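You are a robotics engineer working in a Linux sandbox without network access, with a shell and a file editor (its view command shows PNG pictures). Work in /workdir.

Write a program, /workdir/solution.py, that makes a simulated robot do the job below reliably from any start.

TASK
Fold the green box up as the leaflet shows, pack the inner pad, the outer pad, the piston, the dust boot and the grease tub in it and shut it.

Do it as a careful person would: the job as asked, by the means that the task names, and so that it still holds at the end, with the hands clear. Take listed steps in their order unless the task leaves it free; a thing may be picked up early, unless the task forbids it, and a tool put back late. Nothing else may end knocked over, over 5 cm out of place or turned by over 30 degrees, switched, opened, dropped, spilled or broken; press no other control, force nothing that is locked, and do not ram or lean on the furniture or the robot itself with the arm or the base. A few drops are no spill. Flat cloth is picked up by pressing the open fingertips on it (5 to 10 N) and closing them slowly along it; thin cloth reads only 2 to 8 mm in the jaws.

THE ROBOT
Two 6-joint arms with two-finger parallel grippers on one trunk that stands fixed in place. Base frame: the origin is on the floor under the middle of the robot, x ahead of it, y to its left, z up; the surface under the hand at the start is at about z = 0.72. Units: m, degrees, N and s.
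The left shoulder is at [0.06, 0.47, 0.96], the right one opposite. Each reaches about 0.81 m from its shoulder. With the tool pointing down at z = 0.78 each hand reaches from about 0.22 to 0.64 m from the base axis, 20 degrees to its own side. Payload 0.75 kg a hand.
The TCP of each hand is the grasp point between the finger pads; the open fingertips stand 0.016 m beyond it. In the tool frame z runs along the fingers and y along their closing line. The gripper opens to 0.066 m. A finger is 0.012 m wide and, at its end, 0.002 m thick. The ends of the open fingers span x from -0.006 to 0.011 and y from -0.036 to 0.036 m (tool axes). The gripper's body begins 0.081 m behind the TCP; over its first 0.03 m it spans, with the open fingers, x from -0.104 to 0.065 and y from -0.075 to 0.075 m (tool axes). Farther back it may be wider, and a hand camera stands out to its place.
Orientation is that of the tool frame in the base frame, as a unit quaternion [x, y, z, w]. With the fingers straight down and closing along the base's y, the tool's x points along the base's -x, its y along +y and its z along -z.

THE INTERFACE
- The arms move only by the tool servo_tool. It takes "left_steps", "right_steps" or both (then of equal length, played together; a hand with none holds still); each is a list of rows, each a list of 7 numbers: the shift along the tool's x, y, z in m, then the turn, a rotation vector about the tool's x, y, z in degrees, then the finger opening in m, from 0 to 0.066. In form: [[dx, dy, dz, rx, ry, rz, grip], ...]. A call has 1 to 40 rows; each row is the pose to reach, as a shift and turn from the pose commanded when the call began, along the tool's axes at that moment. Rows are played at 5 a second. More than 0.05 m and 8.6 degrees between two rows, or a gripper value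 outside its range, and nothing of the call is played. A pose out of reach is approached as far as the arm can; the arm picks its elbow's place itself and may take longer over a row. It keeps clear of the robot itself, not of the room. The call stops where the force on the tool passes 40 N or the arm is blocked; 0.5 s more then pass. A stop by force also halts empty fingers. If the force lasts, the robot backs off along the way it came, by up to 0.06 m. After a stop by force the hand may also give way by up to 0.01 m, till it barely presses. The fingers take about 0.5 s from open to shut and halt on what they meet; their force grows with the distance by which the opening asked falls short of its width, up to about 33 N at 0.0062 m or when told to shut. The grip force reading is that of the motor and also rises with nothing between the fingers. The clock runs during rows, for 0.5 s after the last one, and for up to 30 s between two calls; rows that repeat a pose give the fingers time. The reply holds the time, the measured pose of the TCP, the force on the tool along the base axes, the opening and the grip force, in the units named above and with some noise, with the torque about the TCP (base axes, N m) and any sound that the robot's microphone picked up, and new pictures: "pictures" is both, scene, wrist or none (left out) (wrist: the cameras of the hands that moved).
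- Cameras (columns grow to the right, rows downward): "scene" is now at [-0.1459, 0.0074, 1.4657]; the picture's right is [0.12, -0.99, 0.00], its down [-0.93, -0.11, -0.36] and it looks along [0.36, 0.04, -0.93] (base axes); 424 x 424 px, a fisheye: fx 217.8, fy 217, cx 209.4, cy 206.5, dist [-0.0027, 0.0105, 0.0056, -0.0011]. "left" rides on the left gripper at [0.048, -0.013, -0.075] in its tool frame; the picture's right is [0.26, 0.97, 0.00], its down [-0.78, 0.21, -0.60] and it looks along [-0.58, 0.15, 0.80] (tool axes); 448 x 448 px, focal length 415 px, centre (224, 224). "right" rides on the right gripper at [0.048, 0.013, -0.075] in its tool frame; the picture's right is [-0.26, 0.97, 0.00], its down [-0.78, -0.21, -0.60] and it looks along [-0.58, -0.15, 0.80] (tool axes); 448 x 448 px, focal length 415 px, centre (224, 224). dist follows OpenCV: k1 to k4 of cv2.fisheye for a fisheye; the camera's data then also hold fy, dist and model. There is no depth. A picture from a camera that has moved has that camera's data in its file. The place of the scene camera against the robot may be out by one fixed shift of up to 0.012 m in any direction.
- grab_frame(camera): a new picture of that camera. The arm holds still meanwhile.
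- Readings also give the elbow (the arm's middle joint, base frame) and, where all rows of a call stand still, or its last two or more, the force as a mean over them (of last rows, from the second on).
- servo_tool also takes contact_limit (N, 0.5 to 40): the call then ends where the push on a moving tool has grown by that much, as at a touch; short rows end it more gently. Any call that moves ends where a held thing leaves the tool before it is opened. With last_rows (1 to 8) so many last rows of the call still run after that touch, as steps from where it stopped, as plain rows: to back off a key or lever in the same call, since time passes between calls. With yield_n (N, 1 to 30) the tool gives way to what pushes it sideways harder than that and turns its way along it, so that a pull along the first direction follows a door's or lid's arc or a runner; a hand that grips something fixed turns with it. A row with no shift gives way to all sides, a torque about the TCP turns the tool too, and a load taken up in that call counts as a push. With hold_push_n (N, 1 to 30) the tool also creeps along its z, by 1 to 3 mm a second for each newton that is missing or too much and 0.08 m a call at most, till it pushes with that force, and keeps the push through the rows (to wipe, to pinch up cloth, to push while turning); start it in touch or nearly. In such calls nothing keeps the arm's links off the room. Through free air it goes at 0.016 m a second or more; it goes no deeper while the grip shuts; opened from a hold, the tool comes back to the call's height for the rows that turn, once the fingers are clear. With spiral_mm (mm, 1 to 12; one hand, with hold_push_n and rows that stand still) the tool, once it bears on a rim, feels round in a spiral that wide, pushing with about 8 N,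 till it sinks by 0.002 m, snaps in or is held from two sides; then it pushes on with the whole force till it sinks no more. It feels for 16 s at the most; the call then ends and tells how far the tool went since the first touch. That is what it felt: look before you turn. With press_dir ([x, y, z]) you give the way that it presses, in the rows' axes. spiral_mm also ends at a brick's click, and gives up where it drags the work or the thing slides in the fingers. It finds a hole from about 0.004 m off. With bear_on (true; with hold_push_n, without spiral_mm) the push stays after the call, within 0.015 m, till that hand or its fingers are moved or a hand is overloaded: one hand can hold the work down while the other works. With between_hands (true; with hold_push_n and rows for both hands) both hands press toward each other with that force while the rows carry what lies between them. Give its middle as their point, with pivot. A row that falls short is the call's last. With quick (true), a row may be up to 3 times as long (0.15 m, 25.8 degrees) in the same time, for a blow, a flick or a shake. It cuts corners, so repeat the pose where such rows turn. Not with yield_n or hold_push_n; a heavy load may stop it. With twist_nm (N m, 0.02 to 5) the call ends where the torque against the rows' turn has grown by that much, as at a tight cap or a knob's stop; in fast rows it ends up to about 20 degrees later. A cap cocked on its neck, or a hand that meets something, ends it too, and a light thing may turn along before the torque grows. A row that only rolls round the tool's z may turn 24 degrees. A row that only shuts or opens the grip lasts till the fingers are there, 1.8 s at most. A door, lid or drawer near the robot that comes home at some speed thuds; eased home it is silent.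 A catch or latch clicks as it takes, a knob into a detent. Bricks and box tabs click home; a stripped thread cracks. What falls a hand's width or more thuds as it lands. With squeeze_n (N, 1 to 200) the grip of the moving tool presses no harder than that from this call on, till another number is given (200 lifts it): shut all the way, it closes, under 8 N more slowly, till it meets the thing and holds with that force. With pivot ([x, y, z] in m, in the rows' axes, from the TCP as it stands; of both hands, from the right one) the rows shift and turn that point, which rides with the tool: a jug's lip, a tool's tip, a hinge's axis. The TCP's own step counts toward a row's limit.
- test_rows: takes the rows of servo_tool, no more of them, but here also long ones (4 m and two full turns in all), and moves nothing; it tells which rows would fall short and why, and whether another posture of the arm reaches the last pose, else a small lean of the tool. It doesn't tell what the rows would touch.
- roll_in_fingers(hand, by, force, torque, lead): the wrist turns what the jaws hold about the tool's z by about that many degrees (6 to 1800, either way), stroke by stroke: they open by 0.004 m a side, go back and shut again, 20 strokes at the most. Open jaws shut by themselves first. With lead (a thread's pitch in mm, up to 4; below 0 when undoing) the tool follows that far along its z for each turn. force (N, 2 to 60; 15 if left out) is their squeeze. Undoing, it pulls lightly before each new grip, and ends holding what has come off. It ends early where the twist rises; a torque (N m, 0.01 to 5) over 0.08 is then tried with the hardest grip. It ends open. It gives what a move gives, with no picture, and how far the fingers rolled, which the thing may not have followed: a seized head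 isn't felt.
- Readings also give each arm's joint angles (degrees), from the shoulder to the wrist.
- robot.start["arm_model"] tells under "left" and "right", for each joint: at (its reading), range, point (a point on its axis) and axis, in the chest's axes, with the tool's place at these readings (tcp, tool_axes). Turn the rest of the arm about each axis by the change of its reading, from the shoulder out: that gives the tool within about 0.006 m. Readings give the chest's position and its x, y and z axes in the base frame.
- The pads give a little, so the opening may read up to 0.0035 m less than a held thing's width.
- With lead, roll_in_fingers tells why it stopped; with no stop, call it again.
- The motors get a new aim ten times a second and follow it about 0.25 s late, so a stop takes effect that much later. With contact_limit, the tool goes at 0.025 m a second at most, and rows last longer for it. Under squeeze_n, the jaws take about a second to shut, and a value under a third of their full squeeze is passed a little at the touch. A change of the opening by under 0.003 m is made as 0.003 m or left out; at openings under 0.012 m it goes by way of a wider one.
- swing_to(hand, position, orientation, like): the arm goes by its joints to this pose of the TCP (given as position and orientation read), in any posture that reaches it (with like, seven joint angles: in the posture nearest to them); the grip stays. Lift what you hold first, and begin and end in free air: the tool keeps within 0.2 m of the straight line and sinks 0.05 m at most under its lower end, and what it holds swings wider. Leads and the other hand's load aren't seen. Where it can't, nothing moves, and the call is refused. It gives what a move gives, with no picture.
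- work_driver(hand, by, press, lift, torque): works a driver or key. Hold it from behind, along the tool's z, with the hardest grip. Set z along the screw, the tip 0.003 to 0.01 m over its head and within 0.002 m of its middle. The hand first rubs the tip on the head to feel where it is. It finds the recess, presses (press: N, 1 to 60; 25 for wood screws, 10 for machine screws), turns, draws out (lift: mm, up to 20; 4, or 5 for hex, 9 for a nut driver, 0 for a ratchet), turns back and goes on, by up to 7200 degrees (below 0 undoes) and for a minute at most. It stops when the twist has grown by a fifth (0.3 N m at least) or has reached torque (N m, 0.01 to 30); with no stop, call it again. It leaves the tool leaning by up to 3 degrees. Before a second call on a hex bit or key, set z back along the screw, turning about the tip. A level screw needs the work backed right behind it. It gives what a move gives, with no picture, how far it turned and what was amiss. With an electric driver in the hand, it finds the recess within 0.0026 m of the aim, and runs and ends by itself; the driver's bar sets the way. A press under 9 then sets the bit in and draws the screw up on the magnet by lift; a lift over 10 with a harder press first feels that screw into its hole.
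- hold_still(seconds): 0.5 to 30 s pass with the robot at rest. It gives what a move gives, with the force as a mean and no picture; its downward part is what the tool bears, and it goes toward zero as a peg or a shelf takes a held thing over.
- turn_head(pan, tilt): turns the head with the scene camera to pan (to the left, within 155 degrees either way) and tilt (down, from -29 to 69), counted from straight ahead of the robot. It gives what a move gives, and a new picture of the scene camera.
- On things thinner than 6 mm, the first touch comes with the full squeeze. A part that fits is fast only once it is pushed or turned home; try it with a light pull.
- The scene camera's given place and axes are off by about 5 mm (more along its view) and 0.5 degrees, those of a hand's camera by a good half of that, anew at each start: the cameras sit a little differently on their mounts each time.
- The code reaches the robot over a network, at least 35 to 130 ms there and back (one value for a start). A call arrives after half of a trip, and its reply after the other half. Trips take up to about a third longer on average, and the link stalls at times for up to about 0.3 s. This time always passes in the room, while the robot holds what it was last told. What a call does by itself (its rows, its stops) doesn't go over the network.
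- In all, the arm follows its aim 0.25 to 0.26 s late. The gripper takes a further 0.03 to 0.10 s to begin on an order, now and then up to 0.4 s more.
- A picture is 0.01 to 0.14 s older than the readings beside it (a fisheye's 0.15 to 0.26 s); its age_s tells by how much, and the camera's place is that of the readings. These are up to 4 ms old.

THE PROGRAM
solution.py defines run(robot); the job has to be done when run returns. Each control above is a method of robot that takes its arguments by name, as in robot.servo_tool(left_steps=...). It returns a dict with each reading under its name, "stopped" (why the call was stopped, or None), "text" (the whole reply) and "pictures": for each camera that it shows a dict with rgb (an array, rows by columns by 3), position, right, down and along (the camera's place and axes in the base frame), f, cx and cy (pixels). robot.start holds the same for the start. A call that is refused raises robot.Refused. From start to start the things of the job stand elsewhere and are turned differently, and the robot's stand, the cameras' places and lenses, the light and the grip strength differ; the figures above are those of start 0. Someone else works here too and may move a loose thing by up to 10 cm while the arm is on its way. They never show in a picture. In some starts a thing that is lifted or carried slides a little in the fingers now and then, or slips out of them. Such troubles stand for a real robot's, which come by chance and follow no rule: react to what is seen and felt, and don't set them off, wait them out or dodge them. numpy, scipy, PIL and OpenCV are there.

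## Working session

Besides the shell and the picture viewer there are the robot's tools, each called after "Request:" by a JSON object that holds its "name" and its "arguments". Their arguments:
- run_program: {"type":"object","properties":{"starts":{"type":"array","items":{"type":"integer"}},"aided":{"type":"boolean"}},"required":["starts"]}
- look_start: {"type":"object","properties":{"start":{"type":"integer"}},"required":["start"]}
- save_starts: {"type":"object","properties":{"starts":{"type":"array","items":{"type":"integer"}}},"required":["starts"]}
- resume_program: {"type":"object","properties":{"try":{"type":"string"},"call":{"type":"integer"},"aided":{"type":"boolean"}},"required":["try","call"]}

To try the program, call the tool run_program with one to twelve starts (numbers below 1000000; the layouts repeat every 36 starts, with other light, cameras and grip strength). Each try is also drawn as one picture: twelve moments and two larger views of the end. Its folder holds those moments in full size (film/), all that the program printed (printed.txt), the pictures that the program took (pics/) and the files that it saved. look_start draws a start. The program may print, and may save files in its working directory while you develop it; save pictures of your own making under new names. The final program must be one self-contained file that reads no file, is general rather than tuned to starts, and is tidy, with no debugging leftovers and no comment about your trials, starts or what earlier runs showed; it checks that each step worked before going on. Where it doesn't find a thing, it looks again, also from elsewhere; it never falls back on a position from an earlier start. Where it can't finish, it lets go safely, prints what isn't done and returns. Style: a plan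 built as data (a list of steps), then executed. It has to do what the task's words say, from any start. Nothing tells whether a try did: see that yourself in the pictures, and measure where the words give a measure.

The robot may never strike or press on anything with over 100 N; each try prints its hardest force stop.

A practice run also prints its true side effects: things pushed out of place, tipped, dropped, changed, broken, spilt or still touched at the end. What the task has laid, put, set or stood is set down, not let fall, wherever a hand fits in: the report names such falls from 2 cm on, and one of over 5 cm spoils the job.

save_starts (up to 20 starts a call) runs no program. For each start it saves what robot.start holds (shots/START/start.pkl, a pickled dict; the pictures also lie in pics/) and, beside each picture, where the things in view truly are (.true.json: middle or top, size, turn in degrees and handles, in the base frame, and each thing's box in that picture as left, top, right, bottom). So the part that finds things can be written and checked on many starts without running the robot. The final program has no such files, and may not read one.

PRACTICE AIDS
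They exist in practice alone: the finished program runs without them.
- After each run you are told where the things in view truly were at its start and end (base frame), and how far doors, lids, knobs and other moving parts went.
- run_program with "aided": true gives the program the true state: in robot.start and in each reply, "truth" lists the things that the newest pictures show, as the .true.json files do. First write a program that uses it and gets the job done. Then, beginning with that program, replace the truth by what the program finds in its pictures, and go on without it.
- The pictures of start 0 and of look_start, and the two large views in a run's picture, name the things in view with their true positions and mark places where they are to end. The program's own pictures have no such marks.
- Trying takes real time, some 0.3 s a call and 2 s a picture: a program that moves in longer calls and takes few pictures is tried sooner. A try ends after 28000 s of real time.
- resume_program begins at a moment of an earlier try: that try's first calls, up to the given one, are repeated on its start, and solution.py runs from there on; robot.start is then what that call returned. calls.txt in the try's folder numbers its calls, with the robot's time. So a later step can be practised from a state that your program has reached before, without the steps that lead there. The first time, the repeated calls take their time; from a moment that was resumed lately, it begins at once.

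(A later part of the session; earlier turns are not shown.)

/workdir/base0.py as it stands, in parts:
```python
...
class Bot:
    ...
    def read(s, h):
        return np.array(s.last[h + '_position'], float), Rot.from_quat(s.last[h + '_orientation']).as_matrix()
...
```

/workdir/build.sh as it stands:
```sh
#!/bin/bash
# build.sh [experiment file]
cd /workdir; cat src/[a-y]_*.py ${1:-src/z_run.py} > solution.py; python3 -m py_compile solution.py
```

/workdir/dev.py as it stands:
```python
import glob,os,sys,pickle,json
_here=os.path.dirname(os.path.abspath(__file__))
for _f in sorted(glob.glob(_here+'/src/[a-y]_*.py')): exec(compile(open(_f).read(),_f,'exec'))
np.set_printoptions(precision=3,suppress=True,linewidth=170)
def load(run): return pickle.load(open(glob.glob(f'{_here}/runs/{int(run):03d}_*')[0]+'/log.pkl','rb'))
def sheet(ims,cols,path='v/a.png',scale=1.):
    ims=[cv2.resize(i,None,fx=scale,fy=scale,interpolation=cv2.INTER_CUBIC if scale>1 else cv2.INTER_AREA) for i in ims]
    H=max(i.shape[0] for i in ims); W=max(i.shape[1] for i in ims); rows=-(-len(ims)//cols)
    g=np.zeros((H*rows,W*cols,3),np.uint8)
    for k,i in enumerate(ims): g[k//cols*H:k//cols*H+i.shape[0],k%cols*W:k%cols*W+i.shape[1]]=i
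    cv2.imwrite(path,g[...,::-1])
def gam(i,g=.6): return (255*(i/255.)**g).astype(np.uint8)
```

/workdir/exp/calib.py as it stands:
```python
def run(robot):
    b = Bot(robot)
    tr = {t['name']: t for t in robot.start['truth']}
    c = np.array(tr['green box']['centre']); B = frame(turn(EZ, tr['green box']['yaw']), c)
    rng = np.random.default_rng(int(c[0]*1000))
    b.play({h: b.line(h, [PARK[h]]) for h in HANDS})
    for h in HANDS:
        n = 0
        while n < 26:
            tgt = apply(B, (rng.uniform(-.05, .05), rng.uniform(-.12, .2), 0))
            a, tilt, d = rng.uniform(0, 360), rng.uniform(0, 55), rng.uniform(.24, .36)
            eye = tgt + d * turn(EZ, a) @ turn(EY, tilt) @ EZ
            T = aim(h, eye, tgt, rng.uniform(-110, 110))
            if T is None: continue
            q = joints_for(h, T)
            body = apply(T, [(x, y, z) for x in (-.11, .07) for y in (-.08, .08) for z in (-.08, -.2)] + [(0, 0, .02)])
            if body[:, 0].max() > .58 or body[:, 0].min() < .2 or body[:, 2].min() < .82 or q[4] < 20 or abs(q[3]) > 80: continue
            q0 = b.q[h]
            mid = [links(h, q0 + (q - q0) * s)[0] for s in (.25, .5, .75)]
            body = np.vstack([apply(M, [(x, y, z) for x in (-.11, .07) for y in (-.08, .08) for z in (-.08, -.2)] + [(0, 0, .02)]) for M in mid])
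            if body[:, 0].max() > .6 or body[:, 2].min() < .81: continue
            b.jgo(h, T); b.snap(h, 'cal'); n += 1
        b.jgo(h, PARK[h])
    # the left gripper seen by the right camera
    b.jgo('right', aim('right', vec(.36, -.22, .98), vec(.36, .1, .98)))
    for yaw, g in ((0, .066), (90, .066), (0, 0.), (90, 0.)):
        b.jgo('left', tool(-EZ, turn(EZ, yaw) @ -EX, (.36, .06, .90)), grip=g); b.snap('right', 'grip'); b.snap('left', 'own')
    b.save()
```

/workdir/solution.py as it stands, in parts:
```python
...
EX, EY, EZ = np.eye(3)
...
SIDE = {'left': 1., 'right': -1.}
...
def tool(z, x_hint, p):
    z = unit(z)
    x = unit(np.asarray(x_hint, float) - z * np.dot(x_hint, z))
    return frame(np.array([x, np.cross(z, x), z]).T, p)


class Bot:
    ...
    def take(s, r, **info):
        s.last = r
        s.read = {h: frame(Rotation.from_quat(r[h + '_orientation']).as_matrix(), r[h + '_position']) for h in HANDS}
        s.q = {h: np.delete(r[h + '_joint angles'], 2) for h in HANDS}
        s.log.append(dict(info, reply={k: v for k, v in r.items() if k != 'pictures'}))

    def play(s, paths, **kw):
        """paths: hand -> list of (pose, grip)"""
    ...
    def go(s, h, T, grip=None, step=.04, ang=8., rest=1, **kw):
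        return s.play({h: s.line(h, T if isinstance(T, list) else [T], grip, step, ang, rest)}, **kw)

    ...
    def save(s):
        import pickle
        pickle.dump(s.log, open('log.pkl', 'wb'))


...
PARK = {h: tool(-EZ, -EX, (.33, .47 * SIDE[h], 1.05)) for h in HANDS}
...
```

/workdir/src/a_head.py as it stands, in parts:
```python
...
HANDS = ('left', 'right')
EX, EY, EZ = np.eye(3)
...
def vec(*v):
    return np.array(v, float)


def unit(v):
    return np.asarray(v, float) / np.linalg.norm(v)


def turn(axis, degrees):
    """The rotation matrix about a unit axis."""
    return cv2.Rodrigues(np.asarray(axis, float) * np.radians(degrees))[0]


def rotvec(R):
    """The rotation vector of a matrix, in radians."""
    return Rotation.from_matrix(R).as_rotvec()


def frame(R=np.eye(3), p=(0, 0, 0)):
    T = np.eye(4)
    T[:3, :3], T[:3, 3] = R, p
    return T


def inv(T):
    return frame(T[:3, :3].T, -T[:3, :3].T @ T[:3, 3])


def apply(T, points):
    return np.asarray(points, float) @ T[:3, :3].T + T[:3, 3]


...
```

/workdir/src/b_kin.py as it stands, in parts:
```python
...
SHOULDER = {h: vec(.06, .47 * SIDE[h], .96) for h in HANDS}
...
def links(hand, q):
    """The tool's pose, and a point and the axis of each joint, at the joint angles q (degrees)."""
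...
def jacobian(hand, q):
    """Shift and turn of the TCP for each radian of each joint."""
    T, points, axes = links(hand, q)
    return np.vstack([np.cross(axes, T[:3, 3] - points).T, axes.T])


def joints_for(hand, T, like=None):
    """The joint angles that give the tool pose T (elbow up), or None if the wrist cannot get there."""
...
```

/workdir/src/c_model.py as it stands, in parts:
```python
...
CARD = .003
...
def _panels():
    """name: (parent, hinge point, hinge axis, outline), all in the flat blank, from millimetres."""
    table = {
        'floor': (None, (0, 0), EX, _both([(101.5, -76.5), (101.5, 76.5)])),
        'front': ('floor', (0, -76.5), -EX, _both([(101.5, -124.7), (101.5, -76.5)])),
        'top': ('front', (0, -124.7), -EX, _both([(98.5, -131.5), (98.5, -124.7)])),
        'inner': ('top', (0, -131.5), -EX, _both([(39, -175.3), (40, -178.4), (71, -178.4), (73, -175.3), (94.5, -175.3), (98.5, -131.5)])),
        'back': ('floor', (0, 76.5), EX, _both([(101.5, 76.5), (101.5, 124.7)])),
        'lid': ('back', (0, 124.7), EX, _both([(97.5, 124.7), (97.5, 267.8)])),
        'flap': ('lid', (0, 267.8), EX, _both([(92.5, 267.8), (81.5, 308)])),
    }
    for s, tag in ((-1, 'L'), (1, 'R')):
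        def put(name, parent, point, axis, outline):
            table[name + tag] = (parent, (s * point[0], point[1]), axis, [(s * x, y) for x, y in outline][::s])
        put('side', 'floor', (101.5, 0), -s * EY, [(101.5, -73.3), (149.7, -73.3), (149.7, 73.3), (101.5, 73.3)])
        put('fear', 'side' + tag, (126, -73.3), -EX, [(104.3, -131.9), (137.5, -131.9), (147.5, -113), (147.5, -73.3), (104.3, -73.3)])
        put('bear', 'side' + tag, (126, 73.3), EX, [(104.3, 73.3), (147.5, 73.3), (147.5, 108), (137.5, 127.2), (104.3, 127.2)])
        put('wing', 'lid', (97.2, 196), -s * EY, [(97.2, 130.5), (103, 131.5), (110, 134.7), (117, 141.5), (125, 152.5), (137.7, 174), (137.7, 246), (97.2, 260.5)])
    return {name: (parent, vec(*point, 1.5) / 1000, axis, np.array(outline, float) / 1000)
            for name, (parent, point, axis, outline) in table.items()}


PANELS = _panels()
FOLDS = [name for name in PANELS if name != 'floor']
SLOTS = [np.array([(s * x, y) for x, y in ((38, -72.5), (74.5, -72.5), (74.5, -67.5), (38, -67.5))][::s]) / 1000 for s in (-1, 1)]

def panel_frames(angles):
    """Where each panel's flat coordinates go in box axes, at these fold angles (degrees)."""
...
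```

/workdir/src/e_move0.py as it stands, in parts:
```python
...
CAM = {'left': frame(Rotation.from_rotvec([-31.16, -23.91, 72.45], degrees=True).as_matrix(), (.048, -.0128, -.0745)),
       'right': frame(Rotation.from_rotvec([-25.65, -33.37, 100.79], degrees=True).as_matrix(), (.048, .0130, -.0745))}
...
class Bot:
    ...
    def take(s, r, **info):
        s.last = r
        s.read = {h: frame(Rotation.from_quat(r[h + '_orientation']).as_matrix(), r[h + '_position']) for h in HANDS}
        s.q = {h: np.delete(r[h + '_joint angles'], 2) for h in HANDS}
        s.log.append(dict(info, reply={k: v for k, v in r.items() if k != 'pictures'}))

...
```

View /workdir/v/a.png

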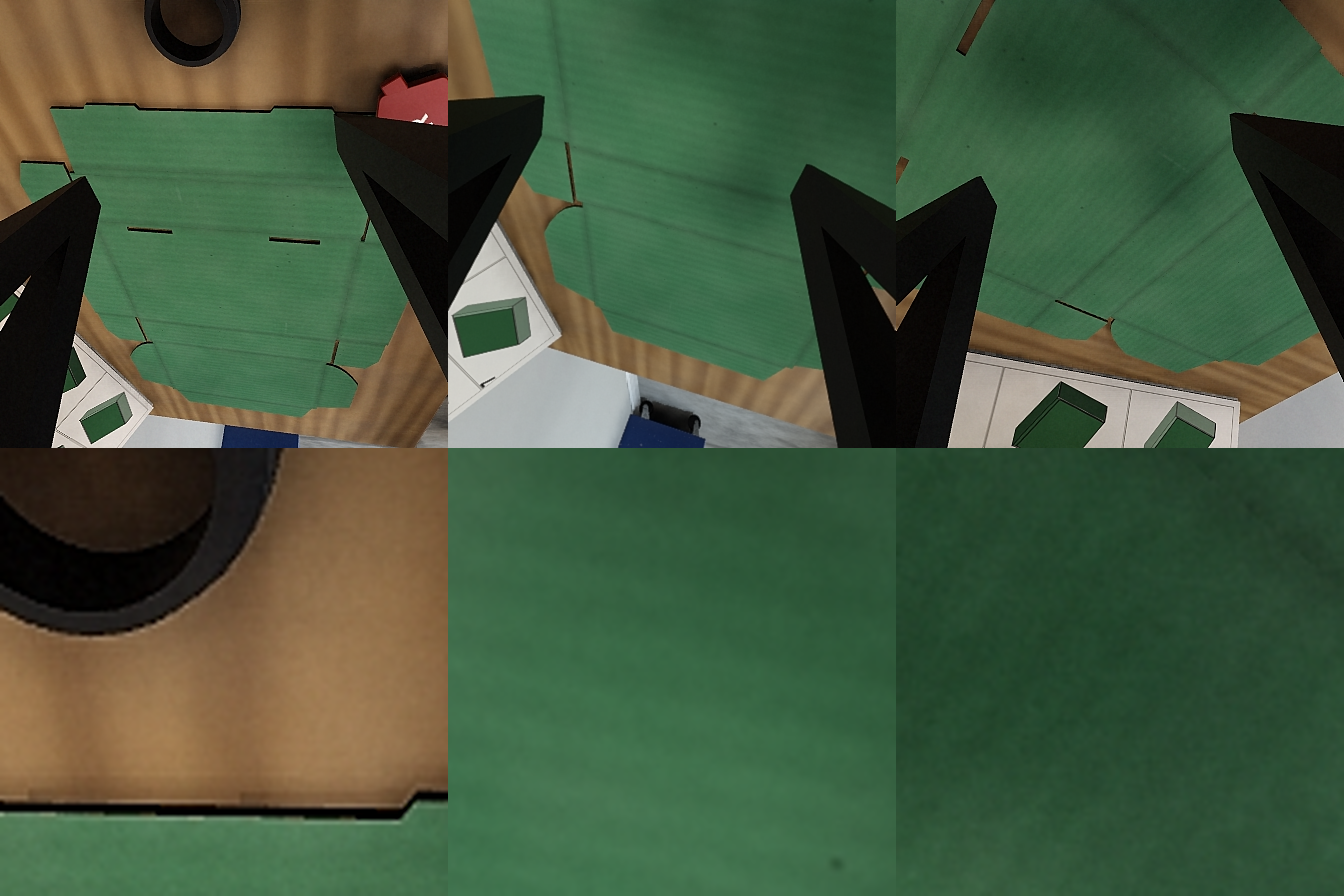

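```bash
cd /workdir; cat > src/d_see.py <<'E'
# ---------------------------------------------------------------- pictures

class View:
    """One picture with its camera."""

    def __init__(self, picture, pose=None, own_fingers=None):
        self.rgb = np.asarray(picture['rgb'], np.float32)
        self.pose = frame(np.array([picture[k] for k in ('right', 'down', 'along')]).T, picture['position']) if pose is None else pose
        self.focal = vec(picture['f'], picture.get('fy', picture['f']))
        self.centre = vec(picture['cx'], picture['cy']) - .5
        self.dist = np.asarray(picture['dist'], float) if picture.get('model') == 'fisheye' else None
        r, g, b = cv2.split(cv2.GaussianBlur(self.rgb, (0, 0), .7))
        self.light = (r + g + b) / 3
        self.green = np.clip(np.minimum(g - (r + b) / 2, g - r + .3 * self.light), 0, None)
        self.share = self.green / (self.light + 8)
        self.hidden = np.zeros(self.light.shape, np.float32) if own_fingers is None else own_fingers

    def pixels(self, P):
        """Where points, given in camera axes, lie in the picture."""
        if self.dist is None:
            return P[..., :2] / np.maximum(P[..., 2:], 1e-3) * self.focal + self.centre
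        r = np.maximum(np.linalg.norm(P[..., :2], axis=-1, keepdims=True), 1e-9)
        t = np.arctan2(r, P[..., 2:])
        return P[..., :2] / r * t * np.polyval([*self.dist[::-1], 1], t * t) * self.focal + self.centre

    def rays(self, uv):
        """The directions, in camera axes, of these pixels."""
        m = (uv - self.centre) / self.focal
        if self.dist is None:
            d = np.concatenate([m, np.ones_like(m[..., :1])], -1)
            return d / np.linalg.norm(d, axis=-1, keepdims=True)
        r = np.maximum(np.linalg.norm(m, axis=-1, keepdims=True), 1e-9)
        t = r
        for _ in range(4):
            t = r / np.polyval([*self.dist[::-1], 1], t * t)
        return np.concatenate([m / r * np.sin(t), np.cos(t)], -1)

    def project(self, P):
        return self.pixels(apply(inv(self.pose), P))

    def onto(self, uv, height):
        """Where the pixels' rays meet a level plane."""
        d = self.rays(np.asarray(uv, float)) @ self.pose[:3, :3].T
        return self.pose[:3, 3] + d * (height - self.pose[2, 3]) / np.minimum(d[..., 2:], -1e-3)

    def inside(self, uv, margin=3):
        return ((uv > margin) & (uv < np.array(self.light.shape[::-1]) - 1 - margin)).all(-1)


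def sample(image, uv):
    uv = np.asarray(uv, np.float32)
    shape = uv.shape[:-1]
    if uv.size == 0:
        return np.zeros(shape + image.shape[2:], np.float32)
    grid = uv if uv.ndim == 3 else uv.reshape(-1, 1, 2)
    return cv2.remap(image, grid[..., 0], grid[..., 1], cv2.INTER_LINEAR, borderMode=cv2.BORDER_REPLICATE).reshape(shape + image.shape[2:])


def _rim(outline, hole=False, step=.004):
    """Points along an outline, with the outward direction at each."""
    points, normals = [], []
    for a, b in zip(outline, np.roll(outline, -1, 0)):
        n = int(round(np.linalg.norm(b - a) / step))
        d = unit(b - a) * (-1 if hole else 1)
        points += [a + (b - a) * (k + .5) / n for k in range(n)]
        normals += [(d[1], -d[0])] * n
    return np.array(points), np.array(normals)


def _stencil(name):
    """A panel as a mask of two cells a millimetre, and the corner where it begins."""
    outline = PANELS[name][3]
    corner = outline.min(0) - .002
    mask = np.zeros(np.ceil((outline.max(0) + .002 - corner) * 2000).astype(int)[::-1], np.uint8)
    for shape, value in [(outline, 1)] + [(slot, 0) for slot in SLOTS if name == 'floor']:
        cv2.fillPoly(mask, [np.round((shape - corner) * 32000).astype(np.int32)], value, shift=4)
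    return mask, corner


NAMES = list(PANELS)
STENCILS = [_stencil(name) for name in NAMES]
_rims = [(k, *_rim(PANELS[name][3])) for k, name in enumerate(NAMES)] + [(0, *_rim(slot, True)) for slot in SLOTS]
RIM_PANEL = np.concatenate([np.full(len(p), k) for k, p, n in _rims])
RIM_POINT = np.vstack([p for k, p, n in _rims])
RIM_NORMAL = np.vstack([n for k, p, n in _rims])


def _carries(fold, name):
    return name is not None and (name == fold or _carries(fold, PANELS[name][0]))


CARRIES = {fold: np.array([_carries(fold, name) for name in NAMES]) for fold in FOLDS}


def cast(to_camera, rays):
    """For each ray the first panel that it meets (-1 for none) and how far off; to_camera holds each panel's frame."""
    hit, depth = np.full(len(rays), -1), np.full(len(rays), np.inf)
    for k, (mask, corner) in enumerate(STENCILS):
        T = inv(to_camera[k])
        o, d = T[:3, 3], rays @ T[:3, :3].T
        t = ((CARD if o[2] > CARD / 2 else 0.) - o[2]) / np.where(np.abs(d[:, 2]) < 1e-6, 1e-6, d[:, 2])
        cell = np.clip(np.round((o[:2] + d[:, :2] * t[:, None] - corner) * 2000), 0, np.array(mask.shape[::-1]) - 1).astype(int)
        near = (mask[cell[:, 1], cell[:, 0]] > 0) & (t > .01) & (t < depth)
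        hit[near], depth[near] = k, t[near]
    return hit, depth


def visible_rim(view, box_to_camera, frames):
    """The rim points that the camera should see: their panels, places in camera axes, pixels,
    outward directions in the picture, and the panel seen just outside of each (-1 for none)."""
    to_camera = np.array([box_to_camera @ frames[name] for name in NAMES])
    eye = np.array([inv(T)[2, 3] for T in to_camera]) - CARD / 2
    local = np.column_stack([RIM_POINT, np.where(eye > 0, CARD, 0.)[RIM_PANEL]])
    R = to_camera[RIM_PANEL, :3, :3]
    P = np.einsum('nij,nj->ni', R, local) + to_camera[RIM_PANEL, :3, 3]
    out = np.einsum('nij,nj->ni', R[:, :, :2], RIM_NORMAL)
    along = np.einsum('nij,nj->ni', R[:, :, :2], RIM_NORMAL[:, ::-1] * (-1, 1))
    uv = view.pixels(P)
    keep = (P[:, 2] > .03) & view.inside(uv) & (np.abs(eye)[RIM_PANEL] > .12 * np.linalg.norm(P, axis=1))
    panel, P, uv, out, along = RIM_PANEL[keep], P[keep], uv[keep], out[keep], along[keep]
    normal = (view.pixels(P + 1e-4 * along) - uv)[:, ::-1] * (1, -1)
    normal /= np.maximum(np.linalg.norm(normal, axis=1, keepdims=True), 1e-9)
    normal *= np.sign((normal * (view.pixels(P + 1e-4 * out) - uv)).sum(1))[:, None]
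    hit, _ = cast(to_camera, view.rays(np.vstack([uv - 2 * normal, uv + 2 * normal])))
    own, beyond = np.split(hit, 2)
    keep = own == panel
    return panel[keep], P[keep], uv[keep], normal[keep], beyond[keep]


def green_edges(view, uv, normal, reach):
    """How far along each normal the green ends, and whether such an edge was found."""
    steps = np.arange(-reach - 2, reach + 2.01, .5)
    line = uv[:, None] + normal[:, None] * steps[:, None]
    green, share, hidden = sample(view.green, line), sample(view.share, line), sample(view.hidden, line)
    inner, outer = green[:, :-8], green[:, 8:]
    at = steps[4:-4]
    fall = (green[:, 3:-5] - green[:, 5:-3]) / (inner + 4)
    good = (share[:, :-8] > .16) & (outer < .55 * inner) & (hidden[:, 8:] < .5) & (hidden[:, :-8] < .5) & view.inside(line[:, 4:-4])
    score = np.where(good, fall * np.exp(-.7 * (at / reach) ** 2), 0)
    k = np.clip(score.argmax(1), 1, len(at) - 2)
    rows = np.arange(len(uv))
    slope = green[:, 3:-5] - green[:, 5:-3]
    a, b, c = slope[rows, k - 1], slope[rows, k], slope[rows, k + 1]
    fine = np.clip(.5 * (a - c) / np.minimum(a - 2 * b + c, -1e-6), -1, 1)
    return at[k] + .5 * fine, score[rows, k] > .06


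E
cat > calfit.py <<'E'
from dev import *
def finger_mask(h,view,width=.066):
    m=np.zeros(view.light.shape,np.uint8)
    for s in (-1,1):
        P=[(x,s*(width/2+y),z) for z,xs,ys in ((.018,(-.004,.009),(-.002,.003)),(-.045,(-.026,.029),(.003,.029))) for x in xs for y in ys]
        uv=view.pixels(apply(inv(CAM[h]),P))
        cv2.fillConvexPoly(m,cv2.convexHull(np.round(uv).astype(np.int32)),1)
    return cv2.dilate(m,np.ones((15,15))).astype(np.float32)
def fit_cam(view,B,angles={},reaches=(30,30,20,14,10,6,4,3,3,3),prior=(.01,.05)):
    F=panel_frames(angles); C0=view.pose; C=C0.copy()
    for reach in reaches:
        panel,P,uv,n,beyond=visible_rim(view,inv(C)@B,F)
        k=beyond<0; P,uv,n=P[k],uv[k],n[k]
        if len(P)<10: return C,0,9,None
        e,ok=green_edges(view,uv,n,reach); P,uv,n,e=P[ok],uv[ok],n[ok],e[ok]
        G=np.stack([((view.pixels(P+1e-5*a)-uv)*n).sum(1)/1e-5 for a in np.eye(3)],1)
        J=-np.hstack([G,np.cross(P,G)])
        D=inv(C0)@C; x0=np.r_[D[:3,3],rotvec(D[:3,:3])]; W=np.diag(np.repeat(1/np.array(prior)**2,3)); x=np.zeros(6)
        for it in range(5):
            r=e-J@x; sg=max(.5,reach/4); w=1/(1+(r/sg)**2)/sg**2/3
            H=J.T@(J*w[:,None]); x=np.linalg.solve(H+W,J.T@(w*e)-W@x0)
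        C=C@frame(cv2.Rodrigues(x[3:])[0],x[:3])
    return C,len(e),np.median(np.abs(e-J@x)),H
def draw(view,C,B,angles={},scale=1):
    im=cv2.resize(gam(np.clip(view.rgb,0,255),.75),None,fx=scale,fy=scale,interpolation=cv2.INTER_CUBIC)
    panel,P,uv,n,beyond=visible_rim(view,inv(C)@B,panel_frames(angles))
    for (u,v),b in zip((uv+.5)*scale-.5,beyond): cv2.circle(im,(int(round(u)),int(round(v))),1 if scale>1 else 0,(255,0,255) if b<0 else (255,255,0),-1)
    return im
def true_box(truth):
    T={t['name']:t for t in truth}; b=T['green box']
    return frame(turn(EZ,b['yaw']),[*b['centre'][:2],.72])
if __name__=='__main__':
    L=load(sys.argv[1]); out=[]; ims=[]
    pts={}
    for e in L:
        for t in e.get('truth') or []:
            if 'pivot' in t or t['name']=='green box': pts[t['name']]=t['centre'][:2]
    loc={'green box':(0,0),'green box lid':(0,.1964),'green box inner wall':(0,-.155),'green box left side':(-.1256,0),'green box right side':(.1256,0),'green box back wall':(0,.1006),'green box front wall':(0,-.1006),'green box lid flap':(0,.288),'green box left back ear':(-.1254,.1003),'green box right back ear':(.1254,.1003),'green box left front ear':(-.1255,-.1025),'green box right front ear':(.1255,-.1025)}
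    a=np.array([complex(*loc[k]) for k in loc if k in pts]); b=np.array([complex(*pts[k]) for k in loc if k in pts])
    r=((b-b.mean())*(a-a.mean()).conj()).sum(); r/=abs(r); t=b.mean()-r*a.mean()
    B=frame(turn(EZ,np.degrees(np.angle(r))),(t.real,t.imag,.72)); print(B[:3,3],np.degrees(np.angle(r)))
    for e in L:
        if e.get('tag')!='cal': continue
        h=e['snap']; v=View(e['pic']); v.hidden=finger_mask(h,v)
        C,n,res,H=fit_cam(v,B)
        q=np.delete(e['last'][h+'_joint angles'],2)
        out.append(dict(h=h,q=q,C0=v.pose,C=C,H=H,n=n,res=res,last=e['last'],cmd=e['cmd'][h],mask=v.light))
        tip=lambda C:apply(C@inv(CAM[h]),(0,0,.016))
        if len(out)%4==0: print(h[0],q.round(),n,round(res,2),((tip(C)-tip(v.pose))*1000).round(1),np.degrees(rotvec(C[:3,:3]@v.pose[:3,:3].T)).round(1))
        im=draw(v,C,B); im[(v.hidden>0)&(np.indices(v.hidden.shape).sum(0)%8==0)]=(0,0,255); ims.append(im)
    pickle.dump(out,open(f'cal{sys.argv[1]}.pkl','wb'))
    print([(o['n'],round(o['res'],2)) for o in out if o['res']>.3 or o['n']<60])
    sheet(ims[::9],3)
E
time python3 calfit.py 4
```

```text
[0.419 0.02  0.72 ] -3.8981213528976935
l [ 59.  59.  35. -17.  85. 136.] 158 0.18 [-0.9 -4.   7.1] [ 0.6 -2.3  0.9]
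l [41. 22. 89. 20. 71. -7.] 169 0.4 [ 1.3 -0.4  3.4] [ 2.5 -0.2  0.4]
l [53. 25. 85. 13. 66. 12.] 183 0.41 [ 1.  -2.4  2.9] [ 2.3 -0.8  0.7]
l [23. 16. 92. 25. 94.  9.] 261 0.36 [2.6 0.2 3.4] [3.1 0.4 0.5]
l [ 46.  53.  46. -16. 117. -53.] 98 0.2 [ 4.3 -3.1  7.5] [ 2.  -1.9  1. ]
l [  60.   48.   38.  -32.   80. -123.] 236 0.28 [ 1.6 -2.6  6.2] [ 0.5 -1.2  1.4]
r [  58.   58.   32.  -26.   65. -135.] 142 0.44 [ 3.6 -9.3  6.7] [-2.1 -0.3  0.8]
r [ 46.  16. 104.   0.  64. -29.] 210 0.47 [-3.3 -6.1  3.3] [-1.   0.6  1.9]
r [ 49.  51.  32.  11.  69. 149.] 276 0.32 [ 6.6 -7.1  3.7] [-0.6  0.1  1.6]
r [ 49.  56.  34.  30.  57. 140.] 106 0.2 [ 8.3 -6.2  5. ] [-0.7 -0.3  1.9]
r [  58.   60.   30.  -16.   65. -127.] 112 0.34 [  7.  -10.1   4.2] [-2.3  0.3  1.3]
r [58. 51. 33. 21. 92. 82.] 270 0.38 [ 0.4 -4.2  6. ] [-0.1  0.   2.2]
r [ 55.  52.  36.  15.  59. 131.] 174 0.33 [ 2.1 -4.9  5.6] [-0.8 -0.8  1.9]
[(167, np.float64(0.41)), (114, np.float64(0.3)), (184, np.float64(0.42)), (169, np.float64(0.4)), (234, np.float64(0.35)), (148, np.float64(0.33)), (183, np.float64(0.41)), (255, np.float64(0.41)), (197, np.float64(0.4)), (261, np.float64(0.36)), (194, np.float64(0.49)), (156, np.float64(0.31)), (167, np.float64(0.38)), (186, np.float64(0.35)), (226, np.float64(0.32)), (226, np.float64(0.35)), (220, np.float64(0.39)), (142, np.float64(0.44)), (219, np.float64(0.45)), (235, np.float64(0.43)), (210, np.float64(0.47)), (131, np.float64(0.46)), (133, np.float64(0.35)), (276, np.float64(0.32)), (162, np.float64(0.33)), (144, np.float64(0.31)), (357, np.float64(0.5)), (260, np.float64(0.32)), (112, np.float64(0.34)), (228, np.float64(0.43)), (285, np.float64(0.42)), (270, np.float64(0.38)), (91, np.float64(0.38)), (147, np.float64(0.4)), (45, np.float64(0.19)), (174, np.float64(0.33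))]
real	0m3.233s
user	0m3.046s
sys	0m0.301s
```

View /workdir/v/a.png

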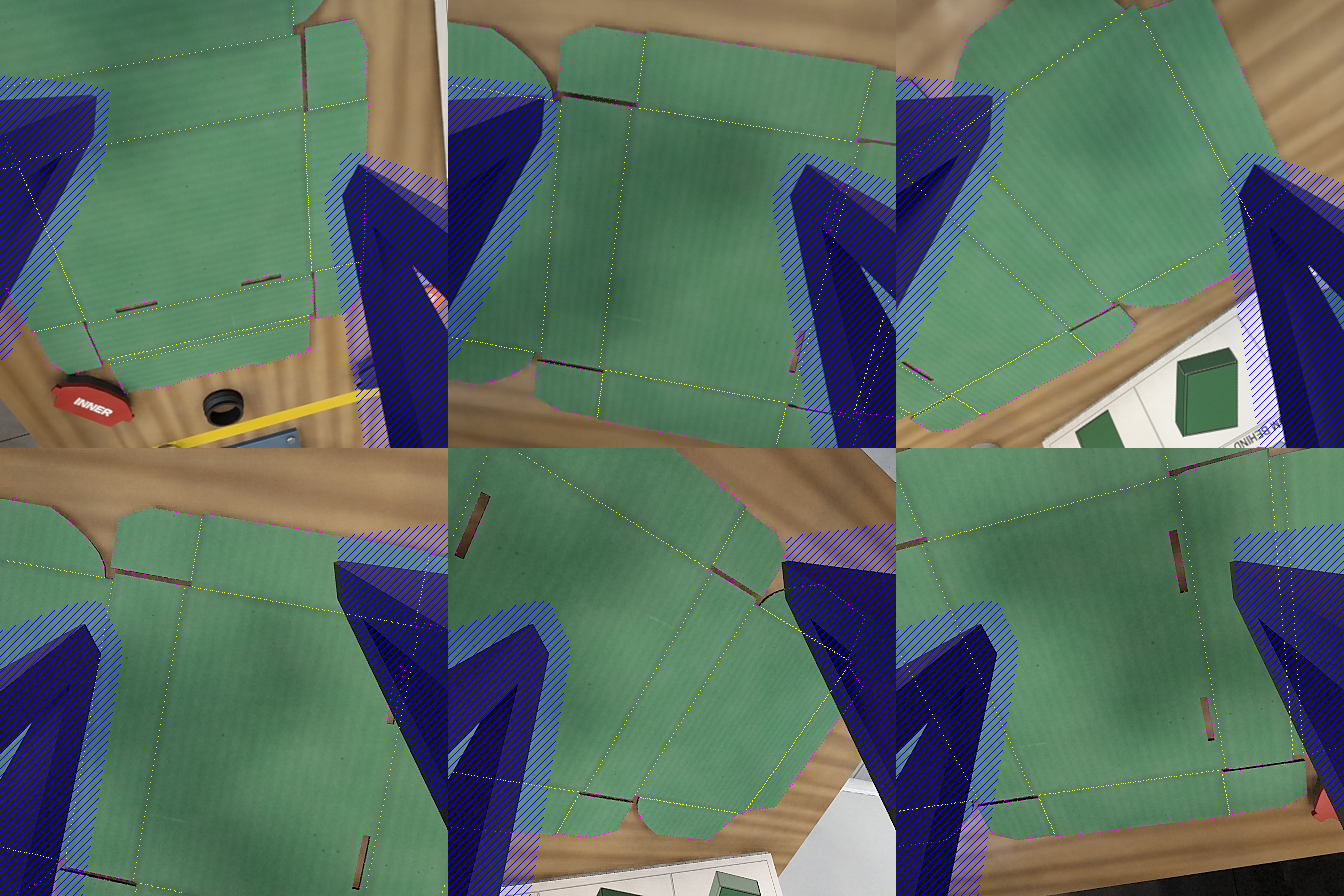

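```bash
cd /workdir; cat > errfit.py <<'E'
from dev import *
from scipy.optimize import least_squares
O=pickle.load(open(f'cal{sys.argv[1]}.pkl','rb'))
def grav(h,q):
    T,P,A=links(h,q)
    ms=[(.8,(P[1]*.3+P[2]*.7),1),(.75,(P[2]*.45+P[3]*.55),3),(.12,P[3]+T[:3,2]*.04,4),(.65,apply(T,(-.012,0,-.09)),5)]
    return np.array([sum(np.cross(c-P[j],-9.81*m*EZ)@A[j] for m,c,k in ms if k>=j) for j in range(6)])
for h in HANDS:
    o=[x for x in O if x['h']==h and x['n']>90]
    for x in o:
        r=x['last']; x['T']=frame(Rotation.from_quat(r[h+'_orientation']).as_matrix(),r[h+'_position']); x['g']=grav(h,x['q'])
        x['tau']=jacobian(h,x['q']).T@np.r_[r[h+'_contact_force'],r[h+'_torque']]
        x['dq']=joints_for(h,x['cmd'],x['q'])-joints_for(h,x['T'],x['q'])
        x['W']=np.linalg.cholesky(np.linalg.inv(np.linalg.inv(x['H'])+np.diag([.0003**2]*3+[.001**2]*3))).T
    def pred(x,p,use):
        dq=p[:6]+use[0]*p[12:18]*x['g']+use[1]*p[18:24]*np.tanh(x['g']/.05)+use[2]*p[24:30]*np.sign(x['tau'])
        M=frame(cv2.Rodrigues(np.radians(p[9:12]))[0],p[6:9]/1000)
        Bs=frame(cv2.Rodrigues(np.radians(p[33:36])*use[3])[0],p[30:33]/1000*use[3]); S=frame(p=SHOULDER[h])
        return S@Bs@inv(S)@links(h,x['q']+dq)[0]@inv(links(h,x['q'])[0])@x['C0']@M
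    def err(x,p,use):
        D=inv(x['C'])@pred(x,p,use); return np.r_[D[:3,3],rotvec(D[:3,:3])]
    for use in ([0,0,0,0],[1,0,0,0],[0,1,0,0],[0,0,1,0],[0,0,0,1],[1,1,1,1]):
        sg=np.r_[[3]*6,[3]*3,[.5]*3,[2]*18,[5]*3,[1]*3]
        f=least_squares(lambda p:np.r_[np.concatenate([x['W']@err(x,p,use) for x in o]),p/sg],np.zeros(36),loss='soft_l1')
        p=f.x; E=np.array([apply(pred(x,p,use)@inv(CAM[h]),(0,0,.016))-apply(x['C']@inv(CAM[h]),(0,0,.016)) for x in o])*1000
        print(h,use,'cost',round(f.cost),'tip rms',E.std(0).round(1),'rot',np.degrees(np.std([err(x,p,use)[3:] for x in o],0)).round(2),'off',p[:6].round(2),'mount',p[6:12].round(1),*[p[12+6*k:18+6*k].round(2) for k in range(4) if use[k]])
    tau=np.array([x['tau'] for x in o]); dq=np.array([x['dq'] for x in o])
    print('kp',[ (round(np.polyfit(np.radians(dq[:,j]),tau[:,j],1)[0],1),round(np.corrcoef(dq[:,j],tau[:,j])[0,1],2)) for j in range(6)])
    print('dq abs',np.abs(dq).mean(0),'max',np.abs(dq).max(0),'mean',dq.mean(0),'tau',np.abs(tau).mean(0),np.abs(tau).max(0))
E
time python3 errfit.py 4
```

```text
left [0, 0, 0, 0] cost 171 tip rms [1.7 1.9 1.8] rot [0.67 0.41 0.15] off [ 0.88  0.72 -0.76 -2.37  0.36  2.35] mount [-0.2  3.3 -5.2  0.2 -0.3 -0.2]
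left [1, 0, 0, 0] cost 162 tip rms [1.8 2.  1.9] rot [0.66 0.38 0.13] off [ 0.88  1.24 -0.57 -2.37  0.37  2.34] mount [-0.3  3.8 -6.9  0.1 -0.3 -0.2] [-0.   -0.02 -0.12 -0.52 -0.5  -2.06]
left [0, 1, 0, 0] cost 167 tip rms [1.7 1.9 1.8] rot [0.67 0.41 0.15] off [ 0.89  0.55 -0.53 -2.38  0.35  2.36] mount [-0.2  3.4 -5.6  0.2 -0.3 -0.2] [-0.    0.24 -0.24 -0.05 -0.06 -0.19]
left [0, 0, 1, 0] cost 169 tip rms [1.6 1.9 1.8] rot [0.66 0.41 0.15] off [ 0.87  0.73 -0.78 -2.36  0.38  2.35] mount [-0.3  3.1 -5.2  0.2 -0.3 -0.2] [ 0.01 -0.02  0.02  0.03 -0.05 -0.01]
left [0, 0, 0, 1] cost 96 tip rms [1.4 1.6 1.6] rot [0.54 0.3  0.11] off [ 0.55  0.43 -0.25 -2.15  0.28  1.98] mount [-0.2  2.3 -3.6  0.1 -0.2 -0.2] [ 0.33 -4.18  4.26  0.36  0.   -0.06]
left [1, 1, 1, 1] cost 90 tip rms [1.4 1.5 1.6] rot [0.52 0.31 0.11] off [ 0.55  0.14 -0.16 -2.12  0.21  1.96] mount [-0.2  1.6 -1.6  0.1 -0.2 -0.2] [0.   0.01 0.07 0.59 0.52 0.01] [ 0.    0.06 -0.07 -0.02 -0.02  0.19] [-0.   -0.02  0.   -0.01  0.01  0.03] [ 0.73 -4.28  5.95  0.27 -0.05 -0.06]
kp [(np.float64(-92.0), np.float64(-0.16)), (np.float64(59.9), np.float64(0.54)), (np.float64(-274.4), np.float64(-0.6)), (np.float64(-12.7), np.float64(-0.37)), (np.float64(149.3), np.float64(0.27)), (np.float64(-4.9), np.float64(-0.54))]
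dq abs [0.111 0.893 0.505 0.379 0.379 0.358] max [0.305 1.868 1.19  1.124 0.804 1.342] mean [ 0.02  -0.297  0.122 -0.08  -0.227  0.088] tau [1.18  1.381 4.539 0.254 3.485 0.057] [3.507 4.282 6.805 0.688 5.923 0.174]
right [0, 0, 0, 0] cost 121 tip rms [1.4 2.6 1.4] rot [0.68 0.49 0.12] off [-0.42  0.33 -0.33 -0.15  1.15 -1.99] mount [ 2.7  0.7 -9.2  0.4 -0.2 -0.2]
right [1, 0, 0, 0] cost 102 tip rms [1.4 2.6 1.2] rot [0.67 0.48 0.11] off [-0.41  1.12 -1.39 -0.15  1.09 -2.01] mount [ 2.7  0.4 -8.9  0.4 -0.1 -0.2] [-0.   -0.09  0.31 -0.05  0.38  0.95]
right [0, 1, 0, 0] cost 111 tip rms [1.4 2.6 1.4] rot [0.66 0.47 0.1 ] off [-0.42  0.2  -0.21 -0.15  1.1  -2.01] mount [ 2.7  0.5 -8.9  0.4 -0.1 -0.2] [-0.    0.09 -0.09 -0.01  0.12  0.08]
right [0, 0, 1, 0] cost 115 tip rms [1.4 2.6 1.4] rot [0.67 0.48 0.11] off [-0.42  0.35 -0.34 -0.14  1.16 -1.99] mount [ 2.7  0.7 -9.3  0.4 -0.1 -0.2] [ 0.    0.01 -0.05  0.01  0.07 -0.01]
right [0, 0, 0, 1] cost 107 tip rms [1.5 2.7 1.3] rot [0.66 0.47 0.12] off [-0.07  1.04 -0.27 -0.16  1.17 -1.65] mount [  3.3   1.2 -10.3   0.4  -0.1  -0.2] [ 3.22 -1.84 -1.53  0.64 -0.43 -0.01]
right [1, 1, 1, 1] cost 87 tip rms [1.4 2.5 1.1] rot [0.61 0.43 0.14] off [-0.13  1.8  -1.46 -0.19  1.04 -1.72] mount [ 3.3 -0.2 -7.6  0.5 -0.1 -0.2] [-0.   -0.11  0.41  0.54  0.55  0.31] [-0.    0.73 -0.61  0.01  0.04  0.16] [-0.   -0.01 -0.02  0.01 -0.   -0.01] [ 1.37 -2.98  1.86  0.85 -0.57 -0.01]
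kp [(np.float64(-241.8), np.float64(-0.35)), (np.float64(15.1), np.float64(0.14)), (np.float64(-51.9), np.float64(-0.14)), (np.float64(-25.5), np.float64(-0.52)), (np.float64(-234.5), np.float64(-0.39)), (np.float64(-1.2), np.float64(-0.17))]
dq abs [0.115 1.281 0.729 0.683 0.448 0.322] max [0.293 2.754 2.244 1.186 1.511 0.87 ] mean [-0.048 -1.105  0.603  0.683 -0.406 -0.034] tau [1.3   1.903 3.75  0.181 3.608 0.04 ] [4.065 4.463 6.407 0.659 6.378 0.118]
real	0m39.763s
user	0m39.862s
sys	0m0.056s
```

```bash
cd /workdir; cat > bundle.py <<'E'
from calfit import *
from scipy.optimize import least_squares
from scipy.sparse import lil_matrix
run=sys.argv[1]; L=[e for e in load(run) if e.get('tag')=='cal']; O=pickle.load(open(f'cal{run}.pkl','rb'))
B=frame(turn(EZ,-3.898),(.4192,.0198,.72))
# edges of the model, mirror symmetric
edges=[];key={}
def edge_id(p,n):
    k=(round(abs(n[0]),2),round(n[1],2),round(1000*(p@n),1)) if p[0]*n[0]>=0 else (round(-abs(n[0]),2),round(n[1],2),round(1000*(p@n),1))
    return key.setdefault(k,len(key))
D=[]
for e,o in zip(L,O):
    if o['n']<90: continue
    h=e['snap']; v=View(e['pic']); v.hidden=finger_mask(h,v); C=o['C']
    C,_,_,_=fit_cam(v,B)
    panel,P,uv,n,beyond=visible_rim(v,inv(C)@B,panel_frames({})); k=beyond<0; P,uv,n=P[k],uv[k],n[k]
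    d,ok=green_edges(v,uv,n,3); X=apply(inv(B)@C,P[ok])
    idx=np.argmin(np.linalg.norm(X[:,None,:2]-RIM_POINT[None],axis=2)+1000*(RIM_PANEL[None]!=panel[k][ok][:,None]),1)
    D.append(dict(h=HANDS.index(h),X=X,N=RIM_NORMAL[idx],id=np.array([edge_id(RIM_POINT[i],RIM_NORMAL[i]) for i in idx]),uv=(uv+n*d[:,None])[ok],n=n[ok],T=inv(C)@B))
ne=len(key)
def res(p,use):
    r=[]
    for i,d in enumerate(D):
        c=p[d['h']*5:d['h']*5+5]*use[:5]; x=p[10+ne+6*i:16+ne+6*i]
        X=d['X']+np.c_[d['N']*p[10+d['id']][:,None]/1000*use[5],np.zeros(len(d['X']))]
        P=apply(frame(cv2.Rodrigues(x[3:]/1000)[0],x[:3]/1000)@d['T'],X); m=P[:,:2]/P[:,2:]
        uv=m*(1+c[3]/100*(m**2).sum(1,keepdims=True))*(415.1+c[0])+223.5+c[1:3]
        r.append(((uv-d['uv'])*d['n']).sum(1)+c[4])
    return np.r_[np.concatenate(r),p[:10]*.01,p[10:10+ne]*1.]
N=10+ne+6*len(D); M=sum(len(d['X']) for d in D)
S=lil_matrix((M+10+ne,N)); a=0
for i,d in enumerate(D):
    b=a+len(d['X']); S[a:b,d['h']*5:d['h']*5+5]=1; S[np.arange(a,b),10+d['id']]=1; S[a:b,10+ne+6*i:16+ne+6*i]=1; a=b
for k in range(10+ne): S[M+k,k]=1
from scipy.optimize._numdiff import approx_derivative,group_columns
G=group_columns(S.tocsr())
for use in ([0,0,0,0,0,0],[0,0,0,0,1,1],[1,0,0,1,1,1],[1,1,1,1,1,1]):
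    use=np.array(use); p=np.zeros(N)
    for it in range(8):
        r=res(p,use); J=approx_derivative(lambda p:res(p,use),p,abs_step=1e-4,method='2-point',sparsity=(S.tocsr(),G)); w=1/(1+(r/.3)**2); w[M:]=1
        p-=np.linalg.solve((J.T@J.multiply(w[:,None])).toarray()+1e-9*np.eye(N),J.T@(w*r))
    print(use,np.median(np.abs(res(p,use)[:M])).round(3),p[:10].round(2))
print([(tuple(map(float,k)),round(float(p[10+i]),1)) for k,i in sorted(key.items())])
E
time python3 bundle.py 4
```

```text
[0 0 0 0 0 0] 0.303 [0. 0. 0. 0. 0. 0. 0. 0. 0. 0.]
[0 0 0 0 1 1] 0.164 [ 0.    0.    0.    0.    0.03  0.    0.    0.    0.   -0.03]
[1 0 0 1 1 1] 0.163 [ 2.62  0.    0.    0.46  0.02 -1.55  0.    0.    0.31 -0.04]
[1 1 1 1 1 1] 0.162 [ 4.62  0.14  1.37  0.43  0.02 -2.19 -0.25 -0.43  0.28 -0.04]
[((-1.0, -0.0, -104.3), -0.1), ((-1.0, 0.0, -74.5), 0.5), ((-0.95, -0.31, 16.7), 0.5), ((0.0, -1.0, 67.5), -0.1), ((0.0, -1.0, 73.3), 0.1), ((0.0, -1.0, 124.7), -0.0), ((0.0, -1.0, 131.5), 0.0), ((0.0, -1.0, 131.9), 0.5), ((0.0, -1.0, 175.3), 1.0), ((0.0, -1.0, 178.4), 0.9), ((0.0, 1.0, -72.5), 0.7), ((0.0, 1.0, 73.3), 0.6), ((0.0, 1.0, 124.7), 0.6), ((0.0, 1.0, 127.2), 1.2), ((0.0, 1.0, 267.8), -0.0), ((0.0, 1.0, 308.0), -0.9), ((0.17, -0.99, -112.1), -0.3), ((0.34, 0.94, 278.0), -0.4), ((0.42, -0.91, -76.8), -0.4), ((0.7, -0.72, -20.0), -0.4), ((0.81, -0.59, 11.4), -0.1), ((0.84, -0.54, 156.4), 0.6), ((0.86, -0.51, 30.1), -0.2), ((0.88, -0.47, 183.2), -0.3), ((0.89, 0.46, 180.7), 0.1), ((0.96, 0.26, 159.9), -0.7), ((1.0, -0.09, 110.1), 0.2), ((1.0, 0.0, 38.0), -0.4), ((1.0, -0.0, 97.5), 0.0), ((1.0, -0.0, 98.5), -0.2), ((1.0, -0.0, 101.5), -0.1), ((1.0, -0.0, 137.7), -0.8), ((1.0, -0.0, 147.5), -0.3), ((1.0, -0.0, 149.7), -0.6)]
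real	0m5.010s
user	0m4.922s
sys	0m0.196s
```

```bash
cd /workdir; python3 - <<'E'
s=open('src/c_model.py').read()
s=s.replace("[(39, -175.3), (40, -178.4), (71, -178.4), (73, -175.3), (94.5, -175.3), (98.5, -131.5)]","[(38.5, -176.3), (40, -179.3), (71.5, -179.3), (73.5, -176.3), (94.7, -176.3), (98.7, -131.5)]")
s=s.replace("[(92.5, 267.8), (81.5, 308)]","[(91.8, 267.8), (81, 307.2)]")
s=s.replace("149.7","149.2").replace("147.5","147.2").replace("-131.9","-132.4").replace("127.2","128.3").replace("(137.5, 128.3)","(137, 128.3)").replace("(137.5, -132.4)","(137, -132.4)").replace("137.7","137")
s=s.replace("((38, -72.5), (74.5, -72.5), (74.5, -67.5), (38, -67.5))","((37.6, -71.8), (74, -71.8), (74, -67.4), (37.6, -67.4))")
s=s.replace("(103, 131.5), (110, 134.7), (117, 141.5), (125, 152.5), (137, 174), (137, 246), (97.2, 260.5)","(103, 131.8), (110, 135.1), (117, 142), (125, 152.9), (137, 173.3), (137, 246), (97.2, 260.1)")
open('src/c_model.py','w').write(s)
E
python3 bundle.py 4 | head -2; python3 calfit.py 4 >/dev/null; sed -i 's/for use in (\[0,0,0,0\].*/for use in ([0,0,0,0],[1,0,0,0],[0,0,0,1],[1,1,1,1]):/; /print(.kp/d; /print(.dq abs/d' errfit.py; python3 errfit.py 4
```

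```text
[0 0 0 0 0 0] 0.198 [0. 0. 0. 0. 0. 0. 0. 0. 0. 0.]
[0 0 0 0 1 1] 0.163 [ 0.    0.    0.    0.    0.05  0.    0.    0.    0.   -0.03]
left [0, 0, 0, 0] cost 94 tip rms [1.  1.  0.7] rot [0.31 0.27 0.11] off [ 0.78  0.52 -0.61 -2.21  0.36  2.24] mount [-0.2  2.8 -3.6  0.2 -0.3 -0.1]
left [1, 0, 0, 0] cost 84 tip rms [1.2 1.2 0.8] rot [0.29 0.26 0.09] off [ 0.78  1.09 -0.67 -2.21  0.38  2.2 ] mount [-0.3  3.1 -5.   0.1 -0.3 -0.1] [ 0.   -0.03 -0.05 -0.29 -0.31 -1.89]
left [0, 0, 0, 1] cost 36 tip rms [0.6 0.9 0.6] rot [0.24 0.18 0.07] off [ 0.53  0.1  -0.13 -2.09  0.33  1.91] mount [-0.1  2.4 -2.6  0.1 -0.2 -0.2] [ 0.6  -3.22  1.94  0.25  0.07 -0.06]
left [1, 1, 1, 1] cost 31 tip rms [0.6 0.8 0.6] rot [0.2  0.18 0.08] off [ 0.52  0.13 -0.25 -2.07  0.25  1.89] mount [-0.2  1.7 -0.9  0.2 -0.2 -0.2] [-0.   -0.    0.11  0.61  0.47  0.03] [-0.    0.06 -0.11 -0.03 -0.02  0.1 ] [-0.   -0.01  0.   -0.01  0.    0.01] [ 0.61 -3.2   3.9   0.13 -0.03 -0.06]
right [0, 0, 0, 0] cost 64 tip rms [0.7 1.  0.6] rot [0.28 0.17 0.08] off [-0.36  0.4  -0.39 -0.22  1.18 -1.93] mount [ 2.8  0.1 -9.   0.3 -0.1 -0.2]
right [1, 0, 0, 0] cost 43 tip rms [0.6 1.1 0.5] rot [0.28 0.17 0.07] off [-0.37  1.27 -1.24 -0.22  1.13 -1.93] mount [ 2.7  0.1 -9.6  0.3 -0.1 -0.2] [ 0.   -0.08  0.22 -0.25  0.13 -0.44]
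right [0, 0, 0, 1] cost 39 tip rms [0.6 0.9 0.5] rot [0.27 0.16 0.06] off [-0.01  0.43 -0.02 -0.14  1.15 -1.61] mount [ 3.2  0.3 -9.   0.3 -0.1 -0.2] [ 4.24 -1.    0.04  0.15 -0.2  -0.  ]
right [1, 1, 1, 1] cost 27 tip rms [0.5 0.9 0.4] rot [0.25 0.12 0.07] off [-0.05  1.09 -0.72 -0.15  1.07 -1.64] mount [ 3.2 -0.5 -7.8  0.4 -0.  -0.2] [-0.   -0.07  0.21  0.32  0.3   0.16] [-0.    0.47 -0.32  0.    0.02  0.07] [-0.    0.   -0.    0.01  0.   -0.  ] [ 3.1  -1.78  2.31  0.37 -0.35 -0.01]
```

```bash
cd /workdir
cat > exp/fric.py <<'E'
def run(robot):
    b = Bot(robot)
    b.play({h: b.line(h, [PARK[h]]) for h in HANDS})
    for name, P in (('near', (.33, .33, .85)), ('far', (.42, .1, .85))):
        T0 = {h: tool(-EZ, -EX, (P[0], P[1] * SIDE[h], P[2])) for h in HANDS}
        b.play({h: b.line(h, [T0[h]], rest=2) for h in HANDS})
        q0 = {h: joints_for(h, T0[h]) for h in HANDS}
        for k in [1, 2, 3, 4, 6, 8, 10, 9, 8, 7, 6, 5, 4, 3, 2, 0, -2, -4, -4, -4, -3, -2, -1, 0, 1, 2, 3, 4, 6]:
            b.play({h: [(links(h, q0[h] + k * .4 * vec(.25, -1, 1, 1, 1, 1))[0], .066)] for h in HANDS}); b.log[-1]['tag'] = name
    b.play({h: b.line(h, [PARK[h]]) for h in HANDS})
    h = 'left'
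    for name, P in (('pressfar', (.42, .02)), ('pressnear', (.42, .22))):
        b.go(h, tool(-EZ, -EX, (*P, .8)), grip=0.)
        for z in list(np.arange(.76, .69, -.004)) + list(np.arange(.70, .77, .008)):
            r = b.go(h, tool(-EZ, -EX, (*P, z)), rest=0); b.log[-1]['tag'] = name
            if r['stopped']: print(r['text']); break
        b.go(h, tool(-EZ, -EX, (*P, .78)))
        r = b.go(h, tool(-EZ, -EX, (*P, .71)), step=.005, contact_limit=5); b.log[-1]['tag'] = name + 'C'; print(r['text'][:600])
        r = robot.servo_tool(left_steps=[[0, 0, 0, 0, 0, 0, 0]] * 3); print(r['left_position'], r['left_contact_force'])
        r = robot.servo_tool(left_steps=[[0, 0, 0, 0, 0, 0, 0]] * 10, hold_push_n=10, bear_on=True); print(r['text'][:600])
        r = robot.servo_tool(left_steps=[[0, 0, -.03, 0, 0, 0, 0]] * 3); b.take(r); b.cmd[h] = b.read[h].copy(); print(r['left_position'], r['left_contact_force'])
        b.go(h, tool(-EZ, -EX, (*P, .8)))
    b.save()
E
./build.sh exp/fric.py
```

```text
(no output)
```

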